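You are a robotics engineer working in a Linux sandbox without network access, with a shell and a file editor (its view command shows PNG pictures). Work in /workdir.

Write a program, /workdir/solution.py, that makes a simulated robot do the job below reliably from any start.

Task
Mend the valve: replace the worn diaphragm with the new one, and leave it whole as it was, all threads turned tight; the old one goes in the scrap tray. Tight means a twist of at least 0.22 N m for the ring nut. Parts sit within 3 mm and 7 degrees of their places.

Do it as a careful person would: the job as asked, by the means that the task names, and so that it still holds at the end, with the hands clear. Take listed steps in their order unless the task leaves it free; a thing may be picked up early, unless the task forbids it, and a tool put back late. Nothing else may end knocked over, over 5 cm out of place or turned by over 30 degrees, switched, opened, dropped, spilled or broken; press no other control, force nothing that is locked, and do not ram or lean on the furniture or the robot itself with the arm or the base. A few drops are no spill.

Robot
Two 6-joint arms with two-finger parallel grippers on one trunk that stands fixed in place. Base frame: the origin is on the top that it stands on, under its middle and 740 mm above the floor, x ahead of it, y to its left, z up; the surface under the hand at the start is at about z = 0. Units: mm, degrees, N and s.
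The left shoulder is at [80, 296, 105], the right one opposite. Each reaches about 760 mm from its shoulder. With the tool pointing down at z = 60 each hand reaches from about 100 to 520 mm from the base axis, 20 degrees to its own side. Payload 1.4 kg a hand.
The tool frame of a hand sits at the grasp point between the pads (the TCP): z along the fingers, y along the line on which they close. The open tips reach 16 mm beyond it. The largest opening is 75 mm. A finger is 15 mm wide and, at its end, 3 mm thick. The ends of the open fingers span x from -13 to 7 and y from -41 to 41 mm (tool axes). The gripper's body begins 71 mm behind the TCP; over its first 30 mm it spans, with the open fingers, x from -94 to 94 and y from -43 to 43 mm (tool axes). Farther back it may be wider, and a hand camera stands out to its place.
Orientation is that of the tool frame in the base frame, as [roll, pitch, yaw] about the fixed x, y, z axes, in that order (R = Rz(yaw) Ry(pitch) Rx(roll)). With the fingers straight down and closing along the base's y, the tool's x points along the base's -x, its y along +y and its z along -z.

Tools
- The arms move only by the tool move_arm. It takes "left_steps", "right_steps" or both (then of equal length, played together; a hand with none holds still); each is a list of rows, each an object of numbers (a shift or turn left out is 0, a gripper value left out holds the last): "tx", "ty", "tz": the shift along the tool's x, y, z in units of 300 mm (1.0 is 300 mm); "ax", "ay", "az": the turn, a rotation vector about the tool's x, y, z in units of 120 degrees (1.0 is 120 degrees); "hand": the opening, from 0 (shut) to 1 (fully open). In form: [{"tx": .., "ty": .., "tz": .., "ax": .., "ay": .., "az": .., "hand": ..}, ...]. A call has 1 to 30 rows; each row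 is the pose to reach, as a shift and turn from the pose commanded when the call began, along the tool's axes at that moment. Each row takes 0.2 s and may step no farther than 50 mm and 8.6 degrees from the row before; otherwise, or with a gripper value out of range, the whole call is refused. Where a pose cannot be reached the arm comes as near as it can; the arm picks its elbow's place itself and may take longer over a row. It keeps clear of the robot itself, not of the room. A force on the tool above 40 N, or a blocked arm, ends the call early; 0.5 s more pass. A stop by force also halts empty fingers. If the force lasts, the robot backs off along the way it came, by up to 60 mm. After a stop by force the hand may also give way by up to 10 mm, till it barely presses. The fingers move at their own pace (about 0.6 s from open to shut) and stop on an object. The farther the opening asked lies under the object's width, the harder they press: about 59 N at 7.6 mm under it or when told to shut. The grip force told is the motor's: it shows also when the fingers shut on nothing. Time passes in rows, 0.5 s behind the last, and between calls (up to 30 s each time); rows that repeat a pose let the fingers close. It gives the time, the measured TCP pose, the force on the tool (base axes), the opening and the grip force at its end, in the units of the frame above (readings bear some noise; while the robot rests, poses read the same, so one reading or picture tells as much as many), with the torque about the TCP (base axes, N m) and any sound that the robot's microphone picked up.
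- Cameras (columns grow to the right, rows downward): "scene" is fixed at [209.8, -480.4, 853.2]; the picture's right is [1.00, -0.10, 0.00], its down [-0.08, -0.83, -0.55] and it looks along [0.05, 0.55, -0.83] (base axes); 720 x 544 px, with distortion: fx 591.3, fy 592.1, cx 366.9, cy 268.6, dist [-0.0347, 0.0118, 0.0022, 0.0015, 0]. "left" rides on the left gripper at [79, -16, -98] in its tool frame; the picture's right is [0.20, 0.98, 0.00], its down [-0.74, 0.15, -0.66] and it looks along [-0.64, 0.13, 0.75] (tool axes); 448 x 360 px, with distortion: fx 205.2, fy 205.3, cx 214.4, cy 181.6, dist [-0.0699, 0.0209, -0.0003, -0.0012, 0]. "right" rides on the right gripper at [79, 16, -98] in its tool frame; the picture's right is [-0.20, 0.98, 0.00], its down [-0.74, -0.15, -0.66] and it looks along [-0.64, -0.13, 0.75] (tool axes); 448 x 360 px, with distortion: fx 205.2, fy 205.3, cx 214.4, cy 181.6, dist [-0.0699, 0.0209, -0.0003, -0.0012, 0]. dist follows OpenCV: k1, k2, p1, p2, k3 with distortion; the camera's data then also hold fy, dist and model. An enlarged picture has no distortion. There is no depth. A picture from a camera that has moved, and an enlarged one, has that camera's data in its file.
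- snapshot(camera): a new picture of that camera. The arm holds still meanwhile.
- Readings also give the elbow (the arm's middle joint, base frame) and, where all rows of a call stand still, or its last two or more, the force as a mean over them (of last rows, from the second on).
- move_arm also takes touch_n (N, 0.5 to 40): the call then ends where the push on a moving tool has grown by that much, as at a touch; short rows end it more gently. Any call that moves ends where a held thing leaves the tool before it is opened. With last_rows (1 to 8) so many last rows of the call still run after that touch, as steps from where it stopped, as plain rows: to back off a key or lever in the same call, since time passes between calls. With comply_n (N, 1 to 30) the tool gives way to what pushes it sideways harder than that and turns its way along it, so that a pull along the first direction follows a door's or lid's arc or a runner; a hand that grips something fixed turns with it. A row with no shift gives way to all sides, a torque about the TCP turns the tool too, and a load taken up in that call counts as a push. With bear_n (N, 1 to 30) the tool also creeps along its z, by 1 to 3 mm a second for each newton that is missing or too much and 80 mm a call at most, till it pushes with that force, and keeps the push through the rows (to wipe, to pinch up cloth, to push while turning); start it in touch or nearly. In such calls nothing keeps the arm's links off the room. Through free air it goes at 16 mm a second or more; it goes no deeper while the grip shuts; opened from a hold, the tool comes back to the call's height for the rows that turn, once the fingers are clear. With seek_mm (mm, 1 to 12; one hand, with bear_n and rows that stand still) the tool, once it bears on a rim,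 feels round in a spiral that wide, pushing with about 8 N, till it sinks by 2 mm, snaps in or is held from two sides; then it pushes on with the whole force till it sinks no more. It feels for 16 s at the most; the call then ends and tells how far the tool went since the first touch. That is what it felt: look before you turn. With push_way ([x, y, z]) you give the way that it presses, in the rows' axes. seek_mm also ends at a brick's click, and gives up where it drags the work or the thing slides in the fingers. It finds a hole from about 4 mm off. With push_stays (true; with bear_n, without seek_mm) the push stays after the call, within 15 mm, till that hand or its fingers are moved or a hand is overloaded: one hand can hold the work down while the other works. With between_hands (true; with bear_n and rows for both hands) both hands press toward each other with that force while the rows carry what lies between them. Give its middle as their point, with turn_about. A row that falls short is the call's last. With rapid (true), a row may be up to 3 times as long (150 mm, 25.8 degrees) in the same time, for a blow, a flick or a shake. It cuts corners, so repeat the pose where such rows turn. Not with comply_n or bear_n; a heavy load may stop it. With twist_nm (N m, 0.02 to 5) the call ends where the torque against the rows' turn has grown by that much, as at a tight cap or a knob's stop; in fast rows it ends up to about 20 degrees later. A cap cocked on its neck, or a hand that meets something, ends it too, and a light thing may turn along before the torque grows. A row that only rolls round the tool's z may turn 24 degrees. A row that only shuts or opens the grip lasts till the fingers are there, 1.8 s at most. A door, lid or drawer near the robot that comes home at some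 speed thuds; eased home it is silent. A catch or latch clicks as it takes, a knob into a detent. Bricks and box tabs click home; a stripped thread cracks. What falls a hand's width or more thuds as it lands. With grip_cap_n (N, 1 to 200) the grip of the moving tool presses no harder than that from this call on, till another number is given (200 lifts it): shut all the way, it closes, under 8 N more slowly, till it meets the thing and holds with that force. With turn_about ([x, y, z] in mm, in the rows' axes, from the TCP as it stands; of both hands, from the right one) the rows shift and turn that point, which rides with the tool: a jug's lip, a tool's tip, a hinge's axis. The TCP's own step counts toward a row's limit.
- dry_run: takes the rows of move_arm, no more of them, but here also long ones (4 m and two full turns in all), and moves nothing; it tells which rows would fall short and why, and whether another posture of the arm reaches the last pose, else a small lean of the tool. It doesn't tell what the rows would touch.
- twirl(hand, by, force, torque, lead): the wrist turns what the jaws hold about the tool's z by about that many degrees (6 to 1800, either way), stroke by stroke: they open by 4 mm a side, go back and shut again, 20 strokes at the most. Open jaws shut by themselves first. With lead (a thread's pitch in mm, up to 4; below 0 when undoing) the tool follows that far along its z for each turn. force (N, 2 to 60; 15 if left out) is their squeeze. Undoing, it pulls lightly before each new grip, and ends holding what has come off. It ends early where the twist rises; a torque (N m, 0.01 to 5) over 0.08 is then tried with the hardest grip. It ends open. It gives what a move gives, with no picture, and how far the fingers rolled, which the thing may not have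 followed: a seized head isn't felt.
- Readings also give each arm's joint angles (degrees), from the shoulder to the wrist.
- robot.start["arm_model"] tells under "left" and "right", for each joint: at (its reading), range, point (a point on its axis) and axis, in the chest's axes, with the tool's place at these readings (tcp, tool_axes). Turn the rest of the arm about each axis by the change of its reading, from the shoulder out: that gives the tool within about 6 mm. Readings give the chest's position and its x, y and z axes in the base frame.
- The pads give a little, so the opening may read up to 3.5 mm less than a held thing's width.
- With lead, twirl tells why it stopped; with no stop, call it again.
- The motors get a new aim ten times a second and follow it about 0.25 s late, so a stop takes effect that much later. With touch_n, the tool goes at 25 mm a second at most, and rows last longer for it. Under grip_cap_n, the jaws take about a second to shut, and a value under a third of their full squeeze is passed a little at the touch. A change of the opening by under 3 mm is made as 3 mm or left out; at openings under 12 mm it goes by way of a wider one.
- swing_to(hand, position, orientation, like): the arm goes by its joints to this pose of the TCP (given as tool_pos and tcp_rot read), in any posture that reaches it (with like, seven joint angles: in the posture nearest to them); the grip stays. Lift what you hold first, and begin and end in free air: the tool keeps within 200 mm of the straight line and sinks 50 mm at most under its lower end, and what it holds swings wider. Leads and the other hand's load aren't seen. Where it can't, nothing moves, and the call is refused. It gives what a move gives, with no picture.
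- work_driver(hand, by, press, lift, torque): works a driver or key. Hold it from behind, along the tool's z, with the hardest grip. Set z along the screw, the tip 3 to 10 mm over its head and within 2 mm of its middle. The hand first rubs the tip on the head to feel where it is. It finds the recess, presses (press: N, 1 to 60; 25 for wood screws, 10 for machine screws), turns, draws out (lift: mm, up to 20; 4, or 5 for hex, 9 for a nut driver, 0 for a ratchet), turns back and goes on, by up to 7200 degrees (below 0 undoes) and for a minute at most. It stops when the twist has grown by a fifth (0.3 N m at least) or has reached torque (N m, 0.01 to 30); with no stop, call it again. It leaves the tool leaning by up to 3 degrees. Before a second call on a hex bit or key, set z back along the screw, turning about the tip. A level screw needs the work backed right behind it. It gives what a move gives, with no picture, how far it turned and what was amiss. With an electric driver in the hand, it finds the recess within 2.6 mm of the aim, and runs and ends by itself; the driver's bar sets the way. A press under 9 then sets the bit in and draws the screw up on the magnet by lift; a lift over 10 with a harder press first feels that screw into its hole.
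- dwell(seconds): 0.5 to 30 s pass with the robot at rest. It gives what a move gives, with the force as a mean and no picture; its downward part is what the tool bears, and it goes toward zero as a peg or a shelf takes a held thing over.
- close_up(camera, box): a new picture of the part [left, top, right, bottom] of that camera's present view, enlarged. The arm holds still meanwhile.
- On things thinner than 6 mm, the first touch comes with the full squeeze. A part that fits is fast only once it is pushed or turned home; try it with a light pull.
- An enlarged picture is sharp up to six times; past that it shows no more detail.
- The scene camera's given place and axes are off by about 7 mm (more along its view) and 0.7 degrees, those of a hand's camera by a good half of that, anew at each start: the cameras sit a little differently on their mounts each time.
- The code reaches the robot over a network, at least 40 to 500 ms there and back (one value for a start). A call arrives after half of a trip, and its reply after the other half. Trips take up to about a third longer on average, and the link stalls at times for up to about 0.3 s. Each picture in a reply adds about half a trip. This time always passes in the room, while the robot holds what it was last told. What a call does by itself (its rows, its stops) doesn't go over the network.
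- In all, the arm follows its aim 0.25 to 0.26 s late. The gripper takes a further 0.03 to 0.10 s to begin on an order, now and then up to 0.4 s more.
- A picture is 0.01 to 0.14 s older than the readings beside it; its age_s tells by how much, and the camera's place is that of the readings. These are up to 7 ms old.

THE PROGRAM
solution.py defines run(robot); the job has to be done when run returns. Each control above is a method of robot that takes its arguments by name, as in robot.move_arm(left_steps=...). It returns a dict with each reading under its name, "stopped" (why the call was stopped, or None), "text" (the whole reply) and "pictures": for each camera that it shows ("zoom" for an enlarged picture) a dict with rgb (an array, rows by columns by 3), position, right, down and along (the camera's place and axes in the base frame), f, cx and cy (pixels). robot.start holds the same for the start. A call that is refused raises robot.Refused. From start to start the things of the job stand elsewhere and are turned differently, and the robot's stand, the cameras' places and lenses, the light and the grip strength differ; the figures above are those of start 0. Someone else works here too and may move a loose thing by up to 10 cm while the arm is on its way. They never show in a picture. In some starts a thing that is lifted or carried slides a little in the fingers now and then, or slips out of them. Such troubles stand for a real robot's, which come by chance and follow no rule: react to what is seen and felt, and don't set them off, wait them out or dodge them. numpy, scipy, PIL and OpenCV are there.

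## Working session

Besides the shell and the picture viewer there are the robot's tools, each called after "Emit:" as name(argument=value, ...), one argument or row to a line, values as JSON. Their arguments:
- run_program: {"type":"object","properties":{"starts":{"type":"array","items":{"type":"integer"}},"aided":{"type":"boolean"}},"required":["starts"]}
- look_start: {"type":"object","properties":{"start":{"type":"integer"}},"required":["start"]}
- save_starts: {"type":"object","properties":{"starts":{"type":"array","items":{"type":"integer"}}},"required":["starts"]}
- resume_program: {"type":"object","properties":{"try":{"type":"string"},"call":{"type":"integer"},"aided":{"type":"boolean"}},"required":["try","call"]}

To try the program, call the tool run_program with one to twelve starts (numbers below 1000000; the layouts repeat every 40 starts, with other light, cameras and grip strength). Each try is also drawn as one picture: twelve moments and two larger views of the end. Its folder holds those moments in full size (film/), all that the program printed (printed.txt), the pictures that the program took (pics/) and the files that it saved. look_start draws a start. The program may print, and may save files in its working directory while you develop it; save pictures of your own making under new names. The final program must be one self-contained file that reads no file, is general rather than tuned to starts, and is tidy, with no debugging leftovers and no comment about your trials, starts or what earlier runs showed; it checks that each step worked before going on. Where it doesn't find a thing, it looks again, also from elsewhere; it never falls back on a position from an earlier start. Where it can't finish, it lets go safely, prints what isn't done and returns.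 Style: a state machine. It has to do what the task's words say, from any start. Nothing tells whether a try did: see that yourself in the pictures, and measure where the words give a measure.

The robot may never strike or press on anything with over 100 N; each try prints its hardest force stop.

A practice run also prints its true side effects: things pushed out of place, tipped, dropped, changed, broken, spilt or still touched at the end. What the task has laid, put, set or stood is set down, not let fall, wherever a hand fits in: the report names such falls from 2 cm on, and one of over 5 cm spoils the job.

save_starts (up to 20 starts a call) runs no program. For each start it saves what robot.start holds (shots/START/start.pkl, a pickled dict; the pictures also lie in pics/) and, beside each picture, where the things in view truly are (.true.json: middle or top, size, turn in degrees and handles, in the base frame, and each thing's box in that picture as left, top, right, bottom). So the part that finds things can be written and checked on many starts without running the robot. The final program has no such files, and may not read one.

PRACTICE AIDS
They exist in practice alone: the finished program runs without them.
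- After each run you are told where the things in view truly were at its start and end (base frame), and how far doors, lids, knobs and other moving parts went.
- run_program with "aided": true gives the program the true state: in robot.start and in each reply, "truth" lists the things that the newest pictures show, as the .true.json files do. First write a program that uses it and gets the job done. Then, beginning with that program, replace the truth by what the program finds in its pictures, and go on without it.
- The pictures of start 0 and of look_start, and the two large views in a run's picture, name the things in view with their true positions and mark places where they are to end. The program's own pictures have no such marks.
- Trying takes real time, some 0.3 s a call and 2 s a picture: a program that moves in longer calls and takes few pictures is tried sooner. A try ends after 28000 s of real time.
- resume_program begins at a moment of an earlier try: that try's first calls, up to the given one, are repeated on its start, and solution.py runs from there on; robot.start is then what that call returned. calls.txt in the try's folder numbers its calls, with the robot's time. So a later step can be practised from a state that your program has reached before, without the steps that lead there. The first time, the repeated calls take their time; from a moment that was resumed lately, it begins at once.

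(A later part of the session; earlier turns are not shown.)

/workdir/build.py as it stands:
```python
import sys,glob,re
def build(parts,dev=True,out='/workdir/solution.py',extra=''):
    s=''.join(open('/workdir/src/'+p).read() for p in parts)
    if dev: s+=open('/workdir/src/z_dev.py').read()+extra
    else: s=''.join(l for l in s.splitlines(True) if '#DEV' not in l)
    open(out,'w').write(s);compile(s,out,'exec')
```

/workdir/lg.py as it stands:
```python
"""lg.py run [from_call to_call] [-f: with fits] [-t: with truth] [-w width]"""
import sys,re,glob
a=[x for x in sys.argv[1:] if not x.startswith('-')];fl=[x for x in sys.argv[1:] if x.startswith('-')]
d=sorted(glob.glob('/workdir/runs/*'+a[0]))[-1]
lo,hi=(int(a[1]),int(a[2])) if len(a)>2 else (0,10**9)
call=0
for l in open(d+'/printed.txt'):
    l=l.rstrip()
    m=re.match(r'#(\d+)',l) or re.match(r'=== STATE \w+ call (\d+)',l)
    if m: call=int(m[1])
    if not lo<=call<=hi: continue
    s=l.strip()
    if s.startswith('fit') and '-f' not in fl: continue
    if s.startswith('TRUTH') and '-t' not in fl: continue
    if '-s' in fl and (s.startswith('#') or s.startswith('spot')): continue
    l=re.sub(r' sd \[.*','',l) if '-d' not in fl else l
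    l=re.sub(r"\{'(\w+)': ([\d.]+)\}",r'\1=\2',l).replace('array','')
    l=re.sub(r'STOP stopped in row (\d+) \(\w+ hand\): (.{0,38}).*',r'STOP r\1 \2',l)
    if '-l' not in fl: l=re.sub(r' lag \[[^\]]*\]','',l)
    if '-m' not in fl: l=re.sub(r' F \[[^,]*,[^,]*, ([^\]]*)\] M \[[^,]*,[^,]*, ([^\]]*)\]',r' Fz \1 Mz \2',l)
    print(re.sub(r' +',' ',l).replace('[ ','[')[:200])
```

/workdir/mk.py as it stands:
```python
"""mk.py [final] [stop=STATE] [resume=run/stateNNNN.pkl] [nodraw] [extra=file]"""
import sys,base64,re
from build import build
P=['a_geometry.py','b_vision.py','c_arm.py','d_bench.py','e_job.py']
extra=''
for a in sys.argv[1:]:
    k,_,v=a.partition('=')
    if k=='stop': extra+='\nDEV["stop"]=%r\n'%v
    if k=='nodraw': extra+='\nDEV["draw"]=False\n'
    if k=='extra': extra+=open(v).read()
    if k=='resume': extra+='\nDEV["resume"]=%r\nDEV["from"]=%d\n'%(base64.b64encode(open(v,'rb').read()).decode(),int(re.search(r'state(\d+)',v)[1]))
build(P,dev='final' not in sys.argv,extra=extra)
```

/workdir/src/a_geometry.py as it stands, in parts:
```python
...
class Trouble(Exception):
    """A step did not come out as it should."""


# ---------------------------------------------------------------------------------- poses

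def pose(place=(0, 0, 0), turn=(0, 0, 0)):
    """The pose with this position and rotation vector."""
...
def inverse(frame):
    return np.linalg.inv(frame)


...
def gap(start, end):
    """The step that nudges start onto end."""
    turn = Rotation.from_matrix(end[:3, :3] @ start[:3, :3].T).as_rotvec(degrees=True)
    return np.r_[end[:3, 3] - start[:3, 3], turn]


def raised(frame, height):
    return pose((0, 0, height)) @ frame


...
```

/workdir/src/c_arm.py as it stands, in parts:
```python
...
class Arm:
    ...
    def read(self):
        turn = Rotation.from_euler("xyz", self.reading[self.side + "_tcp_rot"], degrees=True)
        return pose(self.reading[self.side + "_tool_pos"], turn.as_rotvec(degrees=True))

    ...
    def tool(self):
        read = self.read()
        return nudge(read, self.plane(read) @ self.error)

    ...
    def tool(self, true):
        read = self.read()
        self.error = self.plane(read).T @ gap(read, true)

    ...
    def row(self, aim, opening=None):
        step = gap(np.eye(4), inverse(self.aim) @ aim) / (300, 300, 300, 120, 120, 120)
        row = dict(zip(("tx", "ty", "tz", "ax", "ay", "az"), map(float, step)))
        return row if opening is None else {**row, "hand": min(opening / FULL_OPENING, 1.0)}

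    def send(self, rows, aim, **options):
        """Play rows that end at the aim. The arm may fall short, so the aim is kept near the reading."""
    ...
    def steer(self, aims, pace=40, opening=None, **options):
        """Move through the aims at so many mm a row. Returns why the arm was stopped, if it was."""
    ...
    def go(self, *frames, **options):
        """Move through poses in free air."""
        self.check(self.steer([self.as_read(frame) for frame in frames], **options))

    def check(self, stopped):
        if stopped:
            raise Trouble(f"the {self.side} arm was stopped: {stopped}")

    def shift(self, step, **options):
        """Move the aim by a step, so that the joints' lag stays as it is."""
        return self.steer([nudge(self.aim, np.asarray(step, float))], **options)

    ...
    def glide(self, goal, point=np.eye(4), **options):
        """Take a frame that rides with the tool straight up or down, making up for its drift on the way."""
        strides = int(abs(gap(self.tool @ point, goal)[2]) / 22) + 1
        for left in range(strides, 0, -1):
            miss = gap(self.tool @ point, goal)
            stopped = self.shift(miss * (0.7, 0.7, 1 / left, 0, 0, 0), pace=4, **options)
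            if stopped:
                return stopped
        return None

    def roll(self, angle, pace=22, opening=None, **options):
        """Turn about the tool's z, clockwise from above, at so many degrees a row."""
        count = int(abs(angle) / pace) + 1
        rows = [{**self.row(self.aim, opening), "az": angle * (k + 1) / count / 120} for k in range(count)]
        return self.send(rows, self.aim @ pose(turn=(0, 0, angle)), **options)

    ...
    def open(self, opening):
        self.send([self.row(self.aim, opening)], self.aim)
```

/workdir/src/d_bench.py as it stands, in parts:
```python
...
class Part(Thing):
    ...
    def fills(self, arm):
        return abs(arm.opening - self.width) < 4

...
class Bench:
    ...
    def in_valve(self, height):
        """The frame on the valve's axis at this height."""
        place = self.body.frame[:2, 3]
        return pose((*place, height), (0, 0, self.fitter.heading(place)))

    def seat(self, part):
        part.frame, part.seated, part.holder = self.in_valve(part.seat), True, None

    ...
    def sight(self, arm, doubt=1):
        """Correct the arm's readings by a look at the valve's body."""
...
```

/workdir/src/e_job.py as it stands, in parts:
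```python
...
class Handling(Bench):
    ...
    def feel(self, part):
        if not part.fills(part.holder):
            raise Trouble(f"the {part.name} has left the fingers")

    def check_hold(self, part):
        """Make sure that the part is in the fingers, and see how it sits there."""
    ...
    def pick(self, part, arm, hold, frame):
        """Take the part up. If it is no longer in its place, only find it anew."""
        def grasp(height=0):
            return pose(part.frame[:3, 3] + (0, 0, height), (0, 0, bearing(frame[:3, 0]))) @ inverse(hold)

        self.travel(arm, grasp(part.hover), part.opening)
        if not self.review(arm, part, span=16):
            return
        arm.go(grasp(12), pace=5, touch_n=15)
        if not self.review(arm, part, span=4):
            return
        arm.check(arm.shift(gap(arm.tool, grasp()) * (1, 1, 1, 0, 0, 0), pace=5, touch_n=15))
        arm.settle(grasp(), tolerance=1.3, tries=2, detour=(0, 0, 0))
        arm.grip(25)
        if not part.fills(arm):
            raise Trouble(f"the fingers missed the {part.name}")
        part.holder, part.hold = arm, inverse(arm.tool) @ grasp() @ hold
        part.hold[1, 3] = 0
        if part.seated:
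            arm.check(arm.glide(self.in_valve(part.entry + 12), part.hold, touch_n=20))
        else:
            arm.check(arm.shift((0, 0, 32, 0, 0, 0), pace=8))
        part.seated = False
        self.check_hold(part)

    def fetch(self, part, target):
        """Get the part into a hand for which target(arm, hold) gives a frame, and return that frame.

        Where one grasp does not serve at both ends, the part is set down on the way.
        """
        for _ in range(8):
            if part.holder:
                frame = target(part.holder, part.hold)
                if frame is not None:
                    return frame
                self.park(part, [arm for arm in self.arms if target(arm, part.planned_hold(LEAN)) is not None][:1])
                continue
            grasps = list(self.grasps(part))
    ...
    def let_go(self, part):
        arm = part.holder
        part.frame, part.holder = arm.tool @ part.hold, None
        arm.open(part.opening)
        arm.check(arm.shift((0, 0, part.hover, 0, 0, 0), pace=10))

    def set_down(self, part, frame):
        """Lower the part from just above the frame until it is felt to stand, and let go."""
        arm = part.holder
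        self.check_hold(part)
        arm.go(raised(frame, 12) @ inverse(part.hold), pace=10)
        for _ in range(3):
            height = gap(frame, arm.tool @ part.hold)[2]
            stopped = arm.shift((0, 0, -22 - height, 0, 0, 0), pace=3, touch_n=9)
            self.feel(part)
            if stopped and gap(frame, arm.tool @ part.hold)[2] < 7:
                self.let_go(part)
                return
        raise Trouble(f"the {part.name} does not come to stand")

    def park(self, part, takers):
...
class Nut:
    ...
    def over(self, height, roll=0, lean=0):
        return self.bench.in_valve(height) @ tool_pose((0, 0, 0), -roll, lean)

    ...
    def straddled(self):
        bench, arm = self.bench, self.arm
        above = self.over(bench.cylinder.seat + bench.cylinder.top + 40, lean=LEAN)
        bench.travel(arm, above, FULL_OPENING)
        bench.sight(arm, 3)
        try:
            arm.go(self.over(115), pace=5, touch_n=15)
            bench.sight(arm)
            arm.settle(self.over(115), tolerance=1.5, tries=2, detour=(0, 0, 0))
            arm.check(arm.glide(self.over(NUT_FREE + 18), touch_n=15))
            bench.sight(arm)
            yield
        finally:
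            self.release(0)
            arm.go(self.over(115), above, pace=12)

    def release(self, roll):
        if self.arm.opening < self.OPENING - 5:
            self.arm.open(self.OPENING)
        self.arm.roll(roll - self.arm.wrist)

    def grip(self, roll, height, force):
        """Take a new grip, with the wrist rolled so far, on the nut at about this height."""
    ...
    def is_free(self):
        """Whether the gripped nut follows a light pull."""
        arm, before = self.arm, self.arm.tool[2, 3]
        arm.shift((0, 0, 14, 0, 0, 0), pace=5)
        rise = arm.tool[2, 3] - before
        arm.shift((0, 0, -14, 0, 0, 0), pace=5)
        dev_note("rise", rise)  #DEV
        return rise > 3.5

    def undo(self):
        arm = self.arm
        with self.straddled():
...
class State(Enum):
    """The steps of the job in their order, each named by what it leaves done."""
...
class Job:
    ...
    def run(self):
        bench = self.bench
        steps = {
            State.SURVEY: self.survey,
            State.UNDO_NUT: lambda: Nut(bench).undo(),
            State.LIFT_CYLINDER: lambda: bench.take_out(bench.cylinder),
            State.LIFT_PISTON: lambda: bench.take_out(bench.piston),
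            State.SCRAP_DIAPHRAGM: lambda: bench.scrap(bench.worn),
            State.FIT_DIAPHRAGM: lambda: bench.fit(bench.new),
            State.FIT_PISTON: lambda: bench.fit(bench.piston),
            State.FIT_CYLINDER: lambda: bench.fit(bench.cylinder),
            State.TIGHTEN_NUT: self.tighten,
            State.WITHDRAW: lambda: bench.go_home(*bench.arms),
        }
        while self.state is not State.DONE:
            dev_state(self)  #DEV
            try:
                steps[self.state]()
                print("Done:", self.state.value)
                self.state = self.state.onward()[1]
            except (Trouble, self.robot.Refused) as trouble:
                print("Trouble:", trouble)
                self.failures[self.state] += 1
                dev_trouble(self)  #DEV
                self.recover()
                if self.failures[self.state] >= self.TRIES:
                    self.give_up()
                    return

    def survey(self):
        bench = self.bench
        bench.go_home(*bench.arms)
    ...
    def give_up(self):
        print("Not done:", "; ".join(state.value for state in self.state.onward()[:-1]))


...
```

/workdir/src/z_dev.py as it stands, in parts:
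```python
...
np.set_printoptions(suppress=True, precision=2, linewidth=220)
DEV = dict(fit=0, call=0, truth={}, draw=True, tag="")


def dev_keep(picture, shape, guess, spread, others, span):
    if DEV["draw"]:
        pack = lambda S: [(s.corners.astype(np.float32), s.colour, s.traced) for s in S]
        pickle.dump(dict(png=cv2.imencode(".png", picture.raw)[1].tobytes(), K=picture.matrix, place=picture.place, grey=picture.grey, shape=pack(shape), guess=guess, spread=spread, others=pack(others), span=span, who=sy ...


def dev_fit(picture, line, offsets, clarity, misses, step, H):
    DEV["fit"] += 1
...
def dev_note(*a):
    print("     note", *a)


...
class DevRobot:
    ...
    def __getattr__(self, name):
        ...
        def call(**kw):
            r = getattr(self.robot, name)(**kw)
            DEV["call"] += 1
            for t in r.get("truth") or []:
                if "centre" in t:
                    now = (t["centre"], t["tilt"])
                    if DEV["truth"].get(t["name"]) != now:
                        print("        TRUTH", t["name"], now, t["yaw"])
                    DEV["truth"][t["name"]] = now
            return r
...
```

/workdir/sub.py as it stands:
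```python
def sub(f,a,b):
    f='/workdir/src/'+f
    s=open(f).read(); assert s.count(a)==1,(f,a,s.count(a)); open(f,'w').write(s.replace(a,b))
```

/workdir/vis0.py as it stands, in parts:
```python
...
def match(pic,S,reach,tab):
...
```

```bash
cd /workdir && for r in 100 102 103 105 106 107 108 109 110; do echo "$r free: $(python3 lg.py 023_start$r -t | awk '/STATE UNDO/,/STATE LIFT_CYL/' | grep 'TRUTH ring' | tail -1 | awk '{print $NF}')  fit: $(python3 lg.py 023_start$r -t | awk '/STATE FIT_CYL/,/STATE TIGHT/' | grep 'TRUTH ring' | tail -1 | awk '{print $NF}') then: $(python3 lg.py 023_start$r -t | awk '/STATE TIGHT/,/STATE WITH/' | grep 'TRUTH ring' | awk '{printf "%s%s ", $(NF-2),$NF}' | tr -d '],' ) strokes $(python3 lg.py 023_start$r | grep -c 'roll<run_down') last $(python3 lg.py 023_start$r | grep 'roll<run_down' | tail -1 | grep -o 'STOP r[0-9]*')"; done; python3 lg.py 023_start100 -t | awk '/STATE UNDO/,/STATE LIFT_CYL/' | grep -E "TRUTH ring|roll<undo" | cut -c1-110 | head -12; for r in 100 102 103 105 106 107 108 109 110; do python3 lg.py 023_start$r -l | grep "glide<pick" | sed -E 's/.*lag \[[^ ]+ [^ ]+ ([^ ]+) .*/\1/' | tr '\n' ' '; echo; done
```

```text
100 free: -5.0  fit: -4.0 then: 77.0137.0 76.0-80.0 75.0-160.0 74.0-19.0 73.0123.0 72.0-67.0  strokes 7 last STOP r18
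102 free: -2.0  fit: 2.0 then: 77.0141.0 76.0-77.0 75.0-155.0 74.0-15.0 73.0126.0 72.0-56.0  strokes 7 last STOP r18
103 free: 4.0  fit: 4.0 then: 77.0146.0 76.0-72.0 75.0-146.0 74.0-5.0 73.0139.0 72.0-52.0  strokes 7 last STOP r19
105 free: 5.0  fit: 6.0 then: 77.0148.0 76.0-70.0 75.0-148.0 74.0-4.0 73.0136.0 72.0-51.0  strokes 7 last STOP r18
106 free: 2.0  fit: 2.0 then: 77.0144.0 76.0-72.0 75.0-151.0 74.0-8.0 73.0134.0 72.0-56.0  strokes 7 last STOP r19
107 free: -1.0  fit: 0.0 then: 77.0141.0 76.0-78.0 75.0-155.0 74.0-15.0 73.0128.0 72.0-62.0  strokes 7 last STOP r18
108 free: 2.0  fit: 6.0 then: 77.0146.0 76.0-73.0 75.0-147.0 74.0-8.0 73.0133.0 72.0-55.0  strokes 7 last STOP r19
109 free: -5.0  fit: -5.0 then: 77.0135.0 76.0-80.0 75.0-159.0 74.0-16.0 73.0126.0 72.0-4.0  strokes 7 last STOP r13
110 free: 2.0  fit: 2.0 then: 77.0144.0 76.0-75.0 75.0-153.0 74.0-8.0 73.0132.0 72.0-51.0  strokes 7 last STOP r19
 TRUTH ring nut ([310.0, 200.0, 73.0], 0) 15.0
#42 [84] l roll<undo<<lambda> n6 : at [310.1 197. 82.7] Fz 0.2 Mz -0.1 w 53.2 g 31.7
#44 [88] l roll<undo<<lambda> n6 : at [309.4 195.5 82.7] Fz 1.9 Mz -0.08 w 53.2 g 31.3
 TRUTH ring nut ([310.0, 200.0, 74.0], 0) -126.0
#49 [98] l roll<undo<<lambda> n6 : at [308.8 197.4 83. ] Fz 0.7 Mz -0.09 w 53.6 g 21.7
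#51 [101] l roll<undo<<lambda> n6 : at [309.4 194.2 83.5] Fz 0.0 Mz -0.1 w 53.6 g 22.0
#58 [114] l roll<undo<<lambda> n6 : at [309.4 197.6 84. ] Fz -0.7 Mz -0.12 w 53.8 g 21.2
 TRUTH ring nut ([310.0, 200.0, 75.0], 0) -158.0
#60 [117] l roll<undo<<lambda> n6 : at [309.6 194.9 84.2] Fz -0.6 Mz -0.12 w 53.8 g 21.2
#65 [127] l roll<undo<<lambda> n6 : at [309.1 197.6 83.8] Fz -0.6 Mz -0.12 w 53.6 g 20.4
 TRUTH ring nut ([310.0, 200.0, 76.0], 0) 59.0
#67 [130] l roll<undo<<lambda> n6 : at [309.5 194.1 84.1] Fz 0.4 Mz -0.11 w 53.6 g 20.7
6.5 1.3 -1.5 -1.7 4.5 3.4 6.3 
6.2 0.1 -4. -1.8 4.3 2.5 6.8 
10.5 0.2 -4.9 -3. 5.4 2.7 5. 
6.1 0. -3.7 -3.2 3.8 3.2 4.4 
5.9 1.8 -2.5 -1.6 4.5 4. 4.5 
3.6 3.1 -0.3 -0.7 3.5 2.2 5.6 
2.3 2.6 0.2 -0.2 4.9 1. 4.8 
10.5 14.4 -17.4 -2.4 4.4 3.4 6.2 
3. 3.1 1. 0.3 6.1 2. 6.5 
```

```bash
cd /workdir && python3 lg.py 023_start109 -t -l | awk '/STATE LIFT_CYL/,/STATE LIFT_PIS/' | grep -E "TRUTH (ring|air)|glide|grip" | cut -c1-140 | head -14; echo; for r in 109 110; do python3 lg.py 023_start$r -t | awk '/STATE TIGHT/,/STATE WITH/' | grep -E "TRUTH (ring|air)|run_down n|shift<run_down|roll<run_down|note nut" | cut -c1-130 | (head -8; echo ...; tail -5); done; grep -h "roll<run_down" runs/023_start109/printed.txt | tail -1 | cut -c1-400
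```

```text
 TRUTH air cylinder ([310.0, 200.0, 107.0], 0) -93.0
#110 [187] l grip<pick<fetch n1 grip_cap_n=25: at [308. 210.4 110.1] lag [1.1 1.1 -1.7 0.1 -0.2 0.3] Fz 1.0 Mz 0.03 w 36.5 g 22.2
 TRUTH air cylinder ([309.0, 201.0, 113.0], 0) -93.0
#111 [189] l shift<glide<pick n5 touch_n=20: at [307.2 210.5 116.7] lag [1.8 0.8 10.5 -0.1 -0.9 0.3] Fz -9.1 Mz 0.04 w 36.5 g 21.8
#112 [191] l shift<glide<pick n6 touch_n=20: at [306.9 210.9 128.1] lag [1.6 -0.5 14.4 -0.9 -2.8 0.2] Fz -15.6 Mz 0.0 w 36.7 g 22.4
 TRUTH air cylinder ([312.0, 200.0, 163.0], 3) -93.0
 TRUTH ring nut ([314.0, 199.0, 129.0], 3) -7.0
#113 [193] l shift<glide<pick n8 touch_n=20: at [309. 210.4 177. ] lag [0.2 -0.6 -17.4 0.7 1.7 0.1] Fz -3.8 Mz 0.0 w 36.5 g 21.6
 TRUTH air cylinder ([311.0, 200.0, 171.0], 3) -93.0
 TRUTH ring nut ([313.0, 199.0, 136.0], 3) -7.0
#114 [195] l shift<glide<pick n3 touch_n=20: at [307.9 210.6 184.5] lag [0.4 -0.5 -2.4 0.4 0.8 0.2] Fz -4.5 Mz 0.0 w 36.5 g 22.2
 TRUTH air cylinder ([310.0, 200.0, 193.0], 4) -93.0
 TRUTH ring nut ([312.0, 198.0, 158.0], 4) -7.0
 TRUTH air cylinder ([313.0, 362.0, 82.0], 1) -57.0

 note nut [311.12 209.06 69.46] 0.1524107078828372
#240 [374] l settle<grip<run_down n1 : at [310.2 210.1 84.8] Fz -0.6 Mz -0.03 w 74.5 g 0.0
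#241 [375] l settle<grip<run_down n1 : at [309.1 210.5 85.6] Fz -2.5 Mz 0.01 w 74.5 g 0.0
#242 [377] l grip<grip<run_down n1 grip_cap_n=25: at [315.8 209.6 86.2] Fz -1.1 Mz -0.02 w 53.8 g 21.5
#243 [378] l shift<run_down<tighten n1 : at [316.6 209.3 86.3] Fz -0.2 Mz 0.01 w 53.8 g 22.1
 TRUTH ring nut ([310.0, 200.0, 77.0], 0) 135.0
#244 [384] l roll<run_down<tighten n19 twist_nm=0.2: at [311.5 215.6 85.4] Fz 0.3 Mz 0.16 w 53.8 g 21.3
#247 [390] l grip<grip<run_down n1 grip_cap_n=25: at [316.6 208.7 85.7] Fz 0.2 Mz -0.07 w 53.8 g 21.3
...
 note nut [310.57 202.5 69.42] 0.020648277528518652
#247 [415] l settle<grip<run_down n1 : at [310.2 202.1 85. ] Fz -0.8 Mz -0.02 w 74.7 g 0.1
#248 [418] l grip<grip<run_down n1 grip_cap_n=25: at [312.3 202.5 85.4] Fz 0.5 Mz 0.0 w 53.6 g 27.2
#249 [419] l shift<run_down<tighten n1 : at [312.7 202.4 85.2] Fz 2.7 Mz 0.0 w 53.6 g 26.6
 TRUTH ring nut ([310.0, 200.0, 77.0], 0) 144.0
#250 [424] l roll<run_down<tighten n19 twist_nm=0.2: at [311.5 204.1 82.4] Fz 2.3 Mz 0.1 w 53.6 g 25.9
#253 [429] l settle<grip<run_down n1 : at [308.7 202.8 83.8] Fz -0.5 Mz 0.01 w 71.4 g 0.1
#254 [430] l settle<grip<run_down n1 : at [308.4 203. 85.7] Fz -1.7 Mz 0.0 w 71.4 g 0.1
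...
#272 [454] l roll<run_down<tighten n19 {'twist_nm': 0.2}: at [309.7 211.2  83.1] lag [  3.9  -1.7  -0.5  -2.5  -1.7 -83.9] F [-0.2, -0.3, 0.2] M [0.06, 0.15, -0.12] w 53.8 g 21.5 STOP stopped in row 13 (left hand): the torque grew by the amount asked; the commanded pose is now the measured one 
```

```bash
cd /workdir && for r in runs/023_*; do python3 - $r <<'E'
import sys,re
r=sys.argv[1];out=[];call=0
for l in open(r+'/printed.txt'):
    m=re.match(r'#(\d+)',l)
    if m: call=m[1]
    if 'note hold' in l:
        a,b=re.findall(r'\[([^\]]*)\]',l);a=list(map(float,a.split()));b=list(map(float,b.split()))
        if max(map(abs,b[:3]))>1.8 or max(map(abs,b[3:]))>2.5 or max(a)<0.7: out.append(f'#{call} hold {max(a)} {b[:5]}')
    if l.startswith('Trouble'): out.append(f'#{call} '+l[:60].strip())
print(r[5:],'; '.join(out))
E
done; python3 lg.py 023_start100 -t | awk '/STATE SCRAP/,/STATE FIT_DIA/' | tail -24 | cut -c1-140
```

```text
023_start100 
023_start101 #127 Trouble: the right arm was stopped: stopped in row 5 (right; #140 Trouble: the right arm was stopped: stopped in row 5 (right; #153 Trouble: the right arm was stopped: stopped in row 7 (right
023_start102 #213 hold 0.88 [2.31, 0.02, -0.04, -0.16, -2.52]
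023_start103 #115 hold 0.85 [2.42, 0.56, 0.63, 0.57, -2.75]; #193 hold 0.86 [-0.67, -0.18, -13.77, -0.66, -1.74]
023_start104 #177 Trouble: the left arm was stopped: fell short; #180 Trouble: the new diaphragm cannot be reached; #183 Trouble: the new diaphragm cannot be reached
023_start105 #155 Trouble: the worn diaphragm does not come to stand; #157 Trouble: the left arm was stopped: fell short; #162 hold 0.99 [-0.7, -0.02, -0.22, -0.15, 2.57]
023_start106 #151 hold 1.0 [0.06, -0.17, -2.2, -0.11, 0.21]
023_start107 
023_start108 
023_start109 #114 hold 0.8 [3.01, -0.47, -9.94, -0.58, -4.34]; #135 hold 0.87 [0.66, 0.03, -2.55, -0.2, 0.09]; #194 hold 0.82 [-0.16, -0.08, -3.63, -0.07, -0.75]
023_start110 
023_start111 #115 Trouble: the left arm was stopped: stopped in row 5 (left ha; #125 Trouble: the left arm was stopped: stopped in row 8 (left ha; #138 Trouble: the left arm was stopped: stopped in row 8 (left ha
#142 [266] l grip<pick<fetch n1 grip_cap_n=25: at [308.7 198.4 86.8] Fz 2.0 Mz 0.08 w 12.8 g 22.9
 TRUTH worn diaphragm ([307.0, 201.0, 88.0], 1) -90.0
#143 [269] l shift<glide<pick n6 touch_n=20: at [306.9 199.3 99.6] Fz -1.6 Mz 0.0 w 12.8 g 22.7
 note hold [0.53 0.94] [0.94 0.13 -0.62 -0.16 0.99 -0. ]
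 TRUTH worn diaphragm ([307.0, 201.0, 99.0], 1) -90.0
#145 [271] l go<cross<travel n1 : at [306.4 199.7 111. ] Fz -3.0 Mz -0.03 w 12.8 g 22.6
 TRUTH worn diaphragm ([371.0, -133.0, 73.0], 1) -123.0
#146 [275] l go<cross<travel n17 : at [367.9 -137.2 89.5] Fz -2.1 Mz 0.01 w 12.8 g 23.1
 TRUTH worn diaphragm ([371.0, -134.0, 73.0], 1) -123.0
 TRUTH worn diaphragm ([367.0, -128.0, 50.0], 1) -123.0
#148 [277] l go<scrap<<lambda> n2 : at [365.3 -132.2 67.4] Fz 0.8 Mz 0.06 w 12.8 g 23.2
 note hold [0.99 0.99] [0. 0. 0. -0. -0. 0.]
 TRUTH worn diaphragm ([367.0, -128.0, 26.0], 1) -123.0
#150 [280] l go<set_down<scrap n3 : at [364.8 -133. 42.9] Fz 0.9 Mz 0.04 w 12.8 g 23.3
 TRUTH worn diaphragm ([372.0, -135.0, 18.0], 2) -123.0
#151 [283] l shift<set_down<scrap n11 touch_n=9: at [369.3 -138.5 33.4] Fz 5.8 Mz 0.06 w 12.8 g 22.8
 TRUTH worn diaphragm ([376.0, -141.0, 18.0], 3) -123.0
 TRUTH scrap tray ([372.0, -133.0, 16.0], 0) -90.0
#152 [285] l shift<set_down<scrap n8 touch_n=9: at [373.6 -144.1 34.1] Fz 0.1 Mz 0.05 w 12.8 g 22.7 STOP r8 the force on the tool changed by
 TRUTH worn diaphragm ([376.0, -141.0, 17.0], 0) -123.0
#153 [287] l open<let_go<set_down n1 : at [373.5 -144.3 34.2] Fz -1.1 Mz 0.0 w 29.8 g 0.0
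#154 [288] l shift<let_go<set_down n4 : at [371.8 -141.9 60.6] Fz -1.2 Mz -0.02 w 29.8 g 0.1
Done: worn diaphragm in the scrap tray
=== STATE FIT_DIAPHRAGM call 155 real 467 error [('left', ([-0.1, -2. , 0.6, -1. , 0.5, -0.3])), ('right', ([0., 0., 0., 0., 0., 0.]))]
```

```bash
cd /workdir && python3 lg.py 023_start105 146 166 -t -l | cut -c1-150; echo; python3 lg.py 023_start103 186 200 -t | grep -v spring | cut -c1-130;  echo; python3 lg.py 023_start109 130 136 -t | grep -v spring | cut -c1-130
```

```text
#147 [207] l go<cross<travel n1 : at [308.8 107.2 109.8] lag [-0.6 -0.7 4.1 -0.1 -0.1 -0.2] Fz -3.0 Mz -0.02 w 13.0 g 22.6
 TRUTH worn diaphragm ([251.0, -179.0, 71.0], 1) -119.0
#148 [210] l go<cross<travel n14 : at [251.8 -172.7 89.5] lag [-2.9 0.9 -5.7 0.9 0.3 -0.5] Fz 0.4 Mz 0.07 w 13.0 g 22.7
 TRUTH worn diaphragm ([245.0, -173.0, 47.0], 1) -119.0
#150 [212] l go<scrap<<lambda> n2 : at [245.6 -168.8 66.9] lag [0.1 -2.3 11.1 -1.2 -0.5 -0.2] Fz 2.3 Mz -0.01 w 13.0 g 22.1
 TRUTH worn diaphragm ([245.0, -174.0, 47.0], 1) -119.0
 note hold [1. 1.] [0. 0. -0. 0. 0. -0.]
 TRUTH worn diaphragm ([245.0, -175.0, 26.0], 1) -119.0
#152 [213] l go<set_down<scrap n3 : at [246.1 -171.2 45.4] lag [-0.4 0.1 2.6 -1. -0.4 -0.2] Fz 1.8 Mz 0.01 w 13.0 g 22.1
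 TRUTH worn diaphragm ([245.0, -175.0, 17.0], 1) -119.0
#153 [216] l shift<set_down<scrap n11 touch_n=9: at [245.5 -171.3 35.3] lag [0.2 0.2 -18.5 0.7 0.2 -0.1] Fz 6.9 Mz -0.02 w 13.0 g 22.3
 TRUTH worn diaphragm ([246.0, -176.0, 17.0], 1) -119.0
#154 [218] l shift<set_down<scrap n8 touch_n=9: at [245.7 -172.2 34.1] lag [-0.2 0.9 -23.1 1.9 0.7 -0.1] Fz 11.4 Mz -0.02 w 13.0 g 22.6
 TRUTH worn diaphragm ([247.0, -179.0, 17.0], 0) -119.0
 TRUTH scrap tray ([246.0, -178.0, 16.0], 0) 49.0
#155 [220] l shift<set_down<scrap n7 touch_n=9: at [246.4 -175.5 32.7] lag [-0.7 3.4 -21.8 2.4 0.9 -0.1] Fz 16.0 Mz -0.02 w 13.0 g 22.5
Trouble: the worn diaphragm does not come to stand
=== STATE SCRAP_DIAPHRAGM call 156 real 366 error [('left', ([0.4, 3.8, 0.4, 0.8, -0.3, 0. ])), ('right', ([0., 0., 0., 0., 0., 0.]))]
 TRUTH worn diaphragm ([246.0, -178.0, 20.0], 2) -119.0
#157 [221] l go<cross<travel n3 : at [246.4 -174.4 37.9] lag [0. -1.1 43.3 -1.8 -0.7 0. ] Fz -2.2 Mz 0.0 w 13.0 g 22.3
Trouble: the left arm was stopped: fell short
 TRUTH worn diaphragm ([246.0, -179.0, 19.0], 2) -119.0
=== STATE SCRAP_DIAPHRAGM call 158 real 370 error [('left', ([0.4, 3.8, 0.4, 0.8, -0.3, 0. ])), ('right', ([0., 0., 0., 0., 0., 0.]))]
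 TRUTH worn diaphragm ([247.0, -181.0, 59.0], 2) -119.0
#159 [222] l go<cross<travel n3 : at [247.4 -176. 77.2] lag [-1. 1.6 4.7 -0.6 -0.1 0.1] Fz 1.8 Mz -0.03 w 13.0 g 22.6
 TRUTH worn diaphragm ([245.0, -178.0, 64.0], 4) -119.0
#160 [224] l go<cross<travel n4 : at [246.1 -172.7 82.9] lag [-0.3 1.7 3.1 -0.6 -0.1 -0.1] Fz -1.8 Mz -0.03 w 13.0 g 23.1
 TRUTH worn diaphragm ([245.0, -176.0, 49.0], 5) -119.0
#162 [225] l go<scrap<<lambda> n1 : at [245.6 -171.4 68.1] lag [0.4 -0.6 9.6 -1.9 -0.7 -0.1] Fz 1.8 Mz 0.03 w 13.0 g 22.3
 note hold [0.78 0.99] [-0.7 -0.02 -0.22 -0.15 2.57 -0. ]
 TRUTH worn diaphragm ([244.0, -175.0, 22.0], 2) -119.0
#164 [226] l go<set_down<scrap n3 : at [244.9 -171.3 41.2] lag [0.9 -0.3 6.5 -1.5 -0.5 -0.1] Fz 0.4 Mz -0.04 w 13.0 g 21.9
 TRUTH worn diaphragm ([245.0, -177.0, 20.0], 2) -119.0
#165 [227] l shift<set_down<scrap n10 touch_n=9: at [245.2 -172.8 38.8] lag [0.1 1.4 -22. -0.6 -0.3 -0. ] Fz 0.9 Mz -0.02 w 13.0 g 22.5 STOP r3 the fo
 TRUTH worn diaphragm ([244.0, -174.0, 17.0], 0) -119.0
#166 [228] l open<let_go<set_down n1 : at [245.1 -172.5 35.3] lag [0.1 -0.1 0.5 -0.3 -0.2 -0. ] Fz 0.9 Mz 0.01 w 30.0 g 0.0

=== STATE FIT_PISTON call 186 real 420 error [('right', ([0.5, 7.2, -1.4, 1.5, 1.5, 0.3])), ('left', ([0. , 0. , -1.9, -0.1, 0.8, 
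#187 [250] r go<cross<travel n9 : at [323.3 -34.7 97.7] Fz -2.4 Mz -0.05 w 49.9 g 0.0
#189 [254] r go<pick<fetch n13 touch_n=15: at [325. -27.9 38.7] Fz 1.6 Mz -0.02 w 49.9 g 0.1
#191 [255] r shift<pick<fetch n4 touch_n=15: at [323. -28.8 20.3] Fz 2.1 Mz 0.0 w 49.9 g 0.1
 TRUTH valve piston ([325.0, -39.0, 15.0], 0) -63.0
#192 [257] r grip<pick<fetch n1 grip_cap_n=25: at [321.6 -27.9 18.4] Fz 1.7 Mz 0.04 w 27.5 g 23.3
 TRUTH valve piston ([319.0, -45.0, 18.0], 0) -64.0
#193 [259] r shift<pick<fetch n4 : at [317.3 -33.4 35.7] Fz -0.7 Mz -0.01 w 27.2 g 21.9
 note hold [0.2 0.5 0.44 0.86] [-0.67 -0.18 -13.77 -0.66 -1.74 0. ]
 TRUTH valve piston ([309.0, -194.0, 125.0], 1) -105.0
#195 [262] r go<cross<travel n10 : at [308.7 -187.2 141. ] Fz 1.2 Mz 0.11 w 27.2 g 21.5
 TRUTH valve piston ([308.0, -199.0, 117.0], 0) -106.0
#196 [263] r go<cross<travel n1 : at [308.1 -192.2 132.8] Fz 0.6 Mz -0.02 w 27.2 g 21.4
 note hold [0.93 0.93] [-0.01 -0. 0.06 -0.01 -0.16 0. ]
 TRUTH valve piston ([310.0, -199.0, 109.0], 1) -106.0
#199 [264] r settle<fit<<lambda> n3 : at [309.4 -192. 125.5] Fz 1.9 Mz -0.04 w 27.2 g 21.8
 TRUTH valve piston ([311.0, -200.0, 107.0], 1) -106.0
#200 [266] r settle<fit<<lambda> n3 : at [309.9 -192.1 123.1] Fz 1.3 Mz 0.02 w 27.2 g 22.0

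#130 [220] l grip<pick<fetch n1 grip_cap_n=25: at [308.7 209.3 94.5] Fz 0.9 Mz -0.01 w 27.6 g 22.6
 TRUTH valve piston ([308.0, 200.0, 96.0], 1) -92.0
 TRUTH worn diaphragm ([309.0, 200.0, 75.0], 1) -91.0
#131 [222] l shift<glide<pick n4 touch_n=20: at [306.5 210.7 100. ] Fz -3.4 Mz -0.04 w 27.6 g 22.8
 TRUTH valve piston ([309.0, 200.0, 114.0], 1) -92.0
 TRUTH worn diaphragm ([309.0, 200.0, 75.0], 0) -90.0
#132 [224] l shift<glide<pick n5 touch_n=20: at [307. 210.3 118. ] Fz -3.8 Mz -0.04 w 27.6 g 22.7
 note hold [0.15 0.84] [0.8 0.17 0.72 -0.11 0.2 -0. ]
 TRUTH valve piston ([248.0, 472.0, 44.0], 1) -28.0
#134 [228] l go<cross<travel n15 : at [245.2 472.4 50.3] Fz -2.3 Mz 0.04 w 27.6 g 23.0
 TRUTH valve piston ([250.0, 475.0, 41.0], 1) -28.0
#135 [229] l go<cross<travel n1 : at [246.7 475.4 47.5] Fz 0.3 Mz 0.12 w 27.6 g 22.9
 TRUTH valve piston ([250.0, 475.0, 40.0], 1) -28.0
 note hold [0.1 0.78 0.87] [0.66 0.03 -2.55 -0.2 0.09 -0. ]
 TRUTH valve piston ([254.0, 479.0, 29.0], 1) -28.0
```

```bash
cd /workdir && cat > ed3.py <<'E'
from sub import sub
sub('c_arm.py','''            miss = gap(self.tool @ point, goal)
            stopped = self.shift(miss * (0.7, 0.7, 1 / left, 0, 0, 0), pace=4, **options)
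            if stopped:
                return stopped
        return None
''','''            step = gap(self.tool @ point, goal) * (0.7, 0.7, 1 / left, 0, 0, 0)
            height = self.aim[2, 3] + step[2]
            stopped = self.shift(step, pace=4, **options)
            if stopped or abs(self.read()[2, 3] - height) > 13:
                return stopped or "held back"
        return None

    def bear(self, force):
        """Creep down, for a few centimetres at most, until the tool presses with this force."""
        down = [-float(axis) for axis in self.tool[2, :3]]
        self.check(self.send([self.row(self.aim)] * 10, self.aim, bear_n=force, push_way=down))
''')
sub('e_job.py','''        arm.go(raised(frame, 12) @ inverse(part.hold), pace=10)
        for _ in range(3):
            height = gap(frame, arm.tool @ part.hold)[2]
            stopped = arm.shift((0, 0, -22 - height, 0, 0, 0), pace=3, touch_n=9)
            self.feel(part)
            if stopped and gap(frame, arm.tool @ part.hold)[2] < 7:
                self.let_go(part)
                return
        raise Trouble(f"the {part.name} does not come to stand")
''','''        arm.go(raised(frame, 10) @ inverse(part.hold), pace=10)
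        arm.bear(3)
        self.feel(part)
        dev_note("stands", gap(frame, arm.tool @ part.hold))  #DEV
        if gap(frame, arm.tool @ part.hold)[2] > 8:
            raise Trouble(f"the {part.name} does not come to stand")
        self.let_go(part)
''')
sub('e_job.py','''        arm.open(part.opening)
        arm.check(arm.shift((0, 0, part.hover, 0, 0, 0), pace=10))
''','''        arm.open(part.width + 9)
        arm.check(arm.shift((0, 0, 18, 0, 0, 0), pace=6))
        arm.check(arm.shift((0, 0, part.hover - 18, 0, 0, 0), pace=10, opening=part.opening))
''')
sub('e_job.py','''        for _ in range(3):
            arm.glide(raised(seat, -7), part.hold, touch_n=12)
            self.sight(arm)
''','''        for _ in range(3):
            if not arm.glide(seat, part.hold, touch_n=12):
                arm.bear(4)
            self.sight(arm)
''')
sub('e_job.py','''            self.release(0)
            arm.go(self.over(115), above, pace=12)
''','''            self.release(arm.wrist)
            arm.go(self.over(115, arm.wrist), pace=8)
            self.release(0)
            arm.go(above, pace=12)
''')
sub('e_job.py','''        if self.arm.opening < self.OPENING - 5:
            self.arm.open(self.OPENING)
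        self.arm.roll(roll - self.arm.wrist)
''','''        if self.arm.opening < self.OPENING - 5:
            self.arm.open(self.OPENING)
        if abs(roll - self.arm.wrist) > 3:
            self.arm.roll(roll - self.arm.wrist)
''')
sub('e_job.py','''        arm, before = self.arm, self.arm.tool[2, 3]
        arm.shift((0, 0, 14, 0, 0, 0), pace=5)
        rise = arm.tool[2, 3] - before
        arm.shift((0, 0, -14, 0, 0, 0), pace=5)
        dev_note("rise", rise)  #DEV
        return rise > 3.5
''','''        arm, before = self.arm, self.arm.tool[2, 3]
        arm.shift((0, 0, 14, 0, 0, 0), pace=5)
        free = arm.tool[2, 3] - before > 3.5
        dev_note("rise", arm.tool[2, 3] - before)  #DEV
        if free:
            arm.shift((0, 0, 8, 0, 0, 0), pace=5)
        arm.shift((0, 0, -22 if free else -14, 0, 0, 0), pace=5)
        return free
''')
sub('e_job.py','''        if part.seated:
            arm.check(arm.glide(self.in_valve(part.entry + 12), part.hold, touch_n=20))
        else:
            arm.check(arm.shift((0, 0, 32, 0, 0, 0), pace=8))
        part.seated = False
        self.check_hold(part)
''','''        if part.seated:
            self.draw_out(part)
            return
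        arm.check(arm.shift((0, 0, 32, 0, 0, 0), pace=8))
        self.check_hold(part)
        if inverse(part.hold)[2, 3] > part.grip + 6:
            self.set_down(part, grasp() @ hold)

    def draw_out(self, part):
        """Lift the gripped part out of the valve. If it is held back, it stays on its seat."""
        arm, before = part.holder, part.holder.aim
        if arm.glide(self.in_valve(part.entry + 12), part.hold, touch_n=20) and part.fills(arm):
            arm.steer([before], pace=8, touch_n=20)
            self.let_go(part)
            self.seat(part)
            raise Stuck(f"the {part.name} is held back")
        part.seated = False
        self.check_hold(part)
''')
sub('a_geometry.py','''    """A step did not come out as it should."""
''','''    """A step did not come out as it should."""


class Stuck(Trouble):
    """A part does not follow a light pull."""
''')
sub('e_job.py','''                    self.give_up()
                    return
''','''                    self.give_up()
                    return
                if isinstance(trouble, Stuck) and self.state is State.LIFT_CYLINDER:
                    self.state = State.UNDO_NUT
''')
sub('z_dev.py','''DEV = dict(fit=0, call=0, truth={}, draw=True, tag="")
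''','''DEV = dict(fit=0, call=0, truth={}, draw=True, tag="")
import builtins


def print(*a):
    with open("log.txt", "a") as f:
        builtins.print(*a, file=f)
    if a and a[0] in ("Trouble:", "Not done:"):
        builtins.print("#%d" % DEV["call"], " ".join(map(str, a))[:110])
''')
sub('z_dev.py','''                    now = (t["centre"], t["tilt"])
                    if DEV["truth"].get(t["name"]) != now:
                        print("        TRUTH", t["name"], now, t["yaw"])
''','''                    now = (t["centre"], t["tilt"], t["yaw"] if t["name"] == "ring nut" else 0)
                    if DEV["truth"].get(t["name"]) != now:
                        print("        TRUTH", t["name"], now[:2], t["yaw"])
''')
E
python3 ed3.py && sed -i "s#for l in open(d+'/printed.txt'):#import os\nfor l in open(d+('/log.txt' if os.path.exists(d+'/log.txt') else '/printed.txt')):#" lg.py && ls runs/023_start105/state* && python3 mk.py resume=runs/023_start105/state0139.pkl stop=FIT_PISTON; sed -n 136,141p runs/023_start105/calls.txt | cut -c1-100
```

```text
runs/023_start105/state0000.pkl
runs/023_start105/state0028.pkl
runs/023_start105/state0101.pkl
runs/023_start105/state0120.pkl
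runs/023_start105/state0138.pkl
runs/023_start105/state0156.pkl
runs/023_start105/state0158.pkl
runs/023_start105/state0168.pkl
runs/023_start105/state0190.pkl
runs/023_start105/state0212.pkl
runs/023_start105/state0241.pkl
runs/023_start105/state0300.pkl
136 194.5 s move_arm
137 196.7 s move_arm
138 196.7 s close_up
139 199.2 s move_arm
140 199.3 s close_up
141 201.3 s move_armTraceback (most recent call last):
  File "/workdir/mk.py", line 11, in <module>
    if k=='resume': extra+='\nDEV["resume"]=%r\nDEV["from"]=%d\n'%(base64.b64encode(open(v,'rb').read()).decode(),int(re.search(r'state(\d+)',v)[1]))
                                                                                    ~~~~^^^^^^^^
FileNotFoundError: [Errno 2] No such file or directory: 'runs/023_start105/state0139.pkl'
```

```bash
cd /workdir && python3 mk.py resume=runs/023_start105/state0138.pkl stop=FIT_PISTON
```

```text
(no output)
```

Emit:
resume_program(
  try="023_start105",
  call=138,
  aided=true,
)

```text
start 105: the program ran to its end; ended at 249 s after 44 calls; force stops 0; side effects: none; picture: runs/024_start105/film.png
truly, at the start (base frame, mm): new diaphragm middle [413.0, -33.0, 13.0], turned 11.0 degrees; air cylinder middle [310.0, 100.0, 107.0], turned -90.0 degrees; ring nut middle [310.0, 100.0, 72.0], turned -90.0 degrees; scrap tray top [246.0, -177.0, 4.0], turned 49.0 degrees; scrap tray middle [246.0, -177.0, 16.0], turned 49.0 degrees; leaflet middle [643.0, 40.0, 133.0], turned -85.0 degrees
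truly, at the end (base frame, mm): new diaphragm middle [309.0, 100.0, 75.0], turned 13.0 degrees; valve piston middle [309.0, 268.0, 15.0], turned -58.0 degrees; return spring middle [308.0, 268.0, 36.0], turned -58.0 degrees; air cylinder middle [169.0, 56.0, 37.0], turned -116.0 degrees; ring nut middle [170.0, 56.0, 9.0], turned -22.0 degrees; worn diaphragm middle [244.0, -175.0, 17.0], turned -119.0 degrees; scrap tray top [246.0, -177.0, 4.0], turned 49.0 degrees; scrap tray middle [246.0, -177.0, 16.0], turned 49.0 degrees
```

```bash
cd /workdir; python3 lg.py 024_start105 148 157 -t -l | cut -c1-230 | sed 's/push_way[^}]*}//'; python3 lg.py 024_start105 170 182 -t -l | cut -c1-230 | sed 's/push_way[^}]*}//'; grep -h bear runs/024_start105/log.txt | cut -c1-600 | sed 's/.* g //'
```

```text
#148 [210] l go<cross<travel n14 : at [251.1 -172.6 90. ] lag [-1.8 0.2 -5.8 1. 0.2 -0.6] Fz -2.4 Mz -0.04 w 13.0 g 22.4
 TRUTH worn diaphragm ([244.0, -176.0, 49.0], 1) -119.0
#150 [212] l go<scrap<<lambda> n2 : at [245.8 -171. 68.9] lag [0.1 -0.5 8.6 -0.8 -0.5 0. ] Fz 2.5 Mz -0.03 w 13.0 g 22.1
 TRUTH worn diaphragm ([244.0, -175.0, 49.0], 1) -119.0
 note hold [1. 1.] [0. 0. 0. 0. -0. 0.]
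 TRUTH worn diaphragm ([244.0, -175.0, 20.0], 1) -119.0
#152 [213] l go<set_down<scrap n3 : at [245.1 -171.2 40.3] lag [0.8 -0.3 5.2 -1. -0.5 0. ] Fz 1.3 Mz -0.02 w 13.0 g 22.7
 TRUTH worn diaphragm ([244.0, -175.0, 17.0], 0) -119.0
#153 [216] l bear<set_down<scrap n10 {'bear_n': 3, ': at [244.5 -171.8 36.1] lag [1.1 0.4 7.2 -0. -0.1 0. ] Fz 4.7 Mz -0.04 w 
 note stands [-1.52 -0.27 0.63 0.15 0.19 0. ]
#154 [217] l open<let_go<set_down n1 : at [245. -171.5 36.2] lag [-0.1 -0.1 2.9 -0. -0.2 -0.1] Fz 1.1 Mz -0.01 w 22.9 g 0.1
#155 [218] l shift<let_go<set_down n3 : at [245.6 -172.2 47.5] lag [-0.7 0.6 9.6 0.3 0. 0. ] Fz -1.7 Mz -0.02 w 22.9 g 0.0
#156 [220] l shift<let_go<set_down n3 : at [246.1 -173.2 74.8] lag [-0.7 1.2 -2.8 0.6 0.1 0. ] Fz -2.6 Mz -0.02 w 29.9 g 0.1
Done: worn diaphragm in the scrap tray
=== STATE FIT_DIAPHRAGM call 157 real 27 error [('left', ([0.3, 3.8, 0.3, 0.9, -0.3, 0.1])), ('right', ([0., 0., 0., 0., 0., 0.]))]
 things [('valve body', ([312., 103., 0.]), 1), ('scrap tray', ([248., -175., 5.]), 50), ('new diaphragm', ([418., -30., 1.]), 0)]
#170 [235] l settle<fit<<lambda> n3 : at [307.7 105.3 97.4] lag [-1. -0.4 -0.4 -0.4 -0.2 0.2] Fz 1.5 Mz -0.03 w 13.0 g 25.0
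 note hold [0.98 0.98] [-0. 0. 0. -0. -0. 0.]
 TRUTH new diaphragm ([309.0, 100.0, 79.0], 1) 13.0
#173 [236] l shift<glide<fit n3 touch_n=12: at [309.3 104.9 89.7] lag [-1.9 0.2 -3.3 -0.1 0.2 0.1] Fz 1.6 Mz 0.01 w 13.0 g 24.4
 TRUTH new diaphragm ([309.0, 100.0, 75.0], 1) 13.0
#174 [239] l bear<fit<<lambda> n10 {'bear_n': 4, ': at [309.3 104.2 85.9] lag [-1.5 0.8 1.2 0.1 0.4 0.2] Fz 7.1 Mz 0.03 w 13.
 note seated miss [-1.06 0.75 0.5 -0.03 0.34 0.36]
 TRUTH new diaphragm ([309.0, 100.0, 75.0], 0) 13.0
#176 [241] l open<let_go<fit n1 : at [309.1 104.9 86.7] lag [-1.2 0.7 0.8 -0. 0.3 0.2] Fz 0.8 Mz 0.02 w 22.9 g 0.1
#177 [242] l shift<let_go<fit n3 : at [307.3 106.4 91. ] lag [0.6 -0.8 14.5 -0.4 -0.2 0.2] Fz -2.8 Mz -0.03 w 22.9 g 0.0
#178 [243] l shift<let_go<fit n3 : at [307.9 106.2 111.6] lag [-0.5 0. 3.9 -0.5 -0.3 0.3] Fz -2.6 Mz 0.01 w 29.9 g 0.1
 note released [0.68 -0.58 -1. 0.39 0.91 -0. ]
Done: new diaphragm fitted
=== STATE FIT_PISTON call 180 real 56 error [('left', ([0.5, 3.2, -0.2, 0.9, -0.3, -0.1])), ('right', ([0., 0., 0., 0., 0., 0.]))]
 things [('valve body', ([312., 103., 0.]), 1), ('scrap tray', ([248., -175., 5.]), 50), ('new diaphragm', ([312., 103., 62.]), -38)]
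#181 [244] l go<cross<go_home n1 : at [308.7 104.9 123. ] lag [-0.5 0.8 0.3 -0. 0.1 -0. ] Fz -3.2 Mz -0.11 w 29.9 g 0.1
#182 [249] l go<cross<go_home n21 : at [170.9 453.2 191.5] lag [-1.9 2.4 -1.5 -0.2 0.3 0.3] Fz -3.9 Mz 0.06 w 29.9 g 0.1
Done: hands clear
21.9  
24.4  
```

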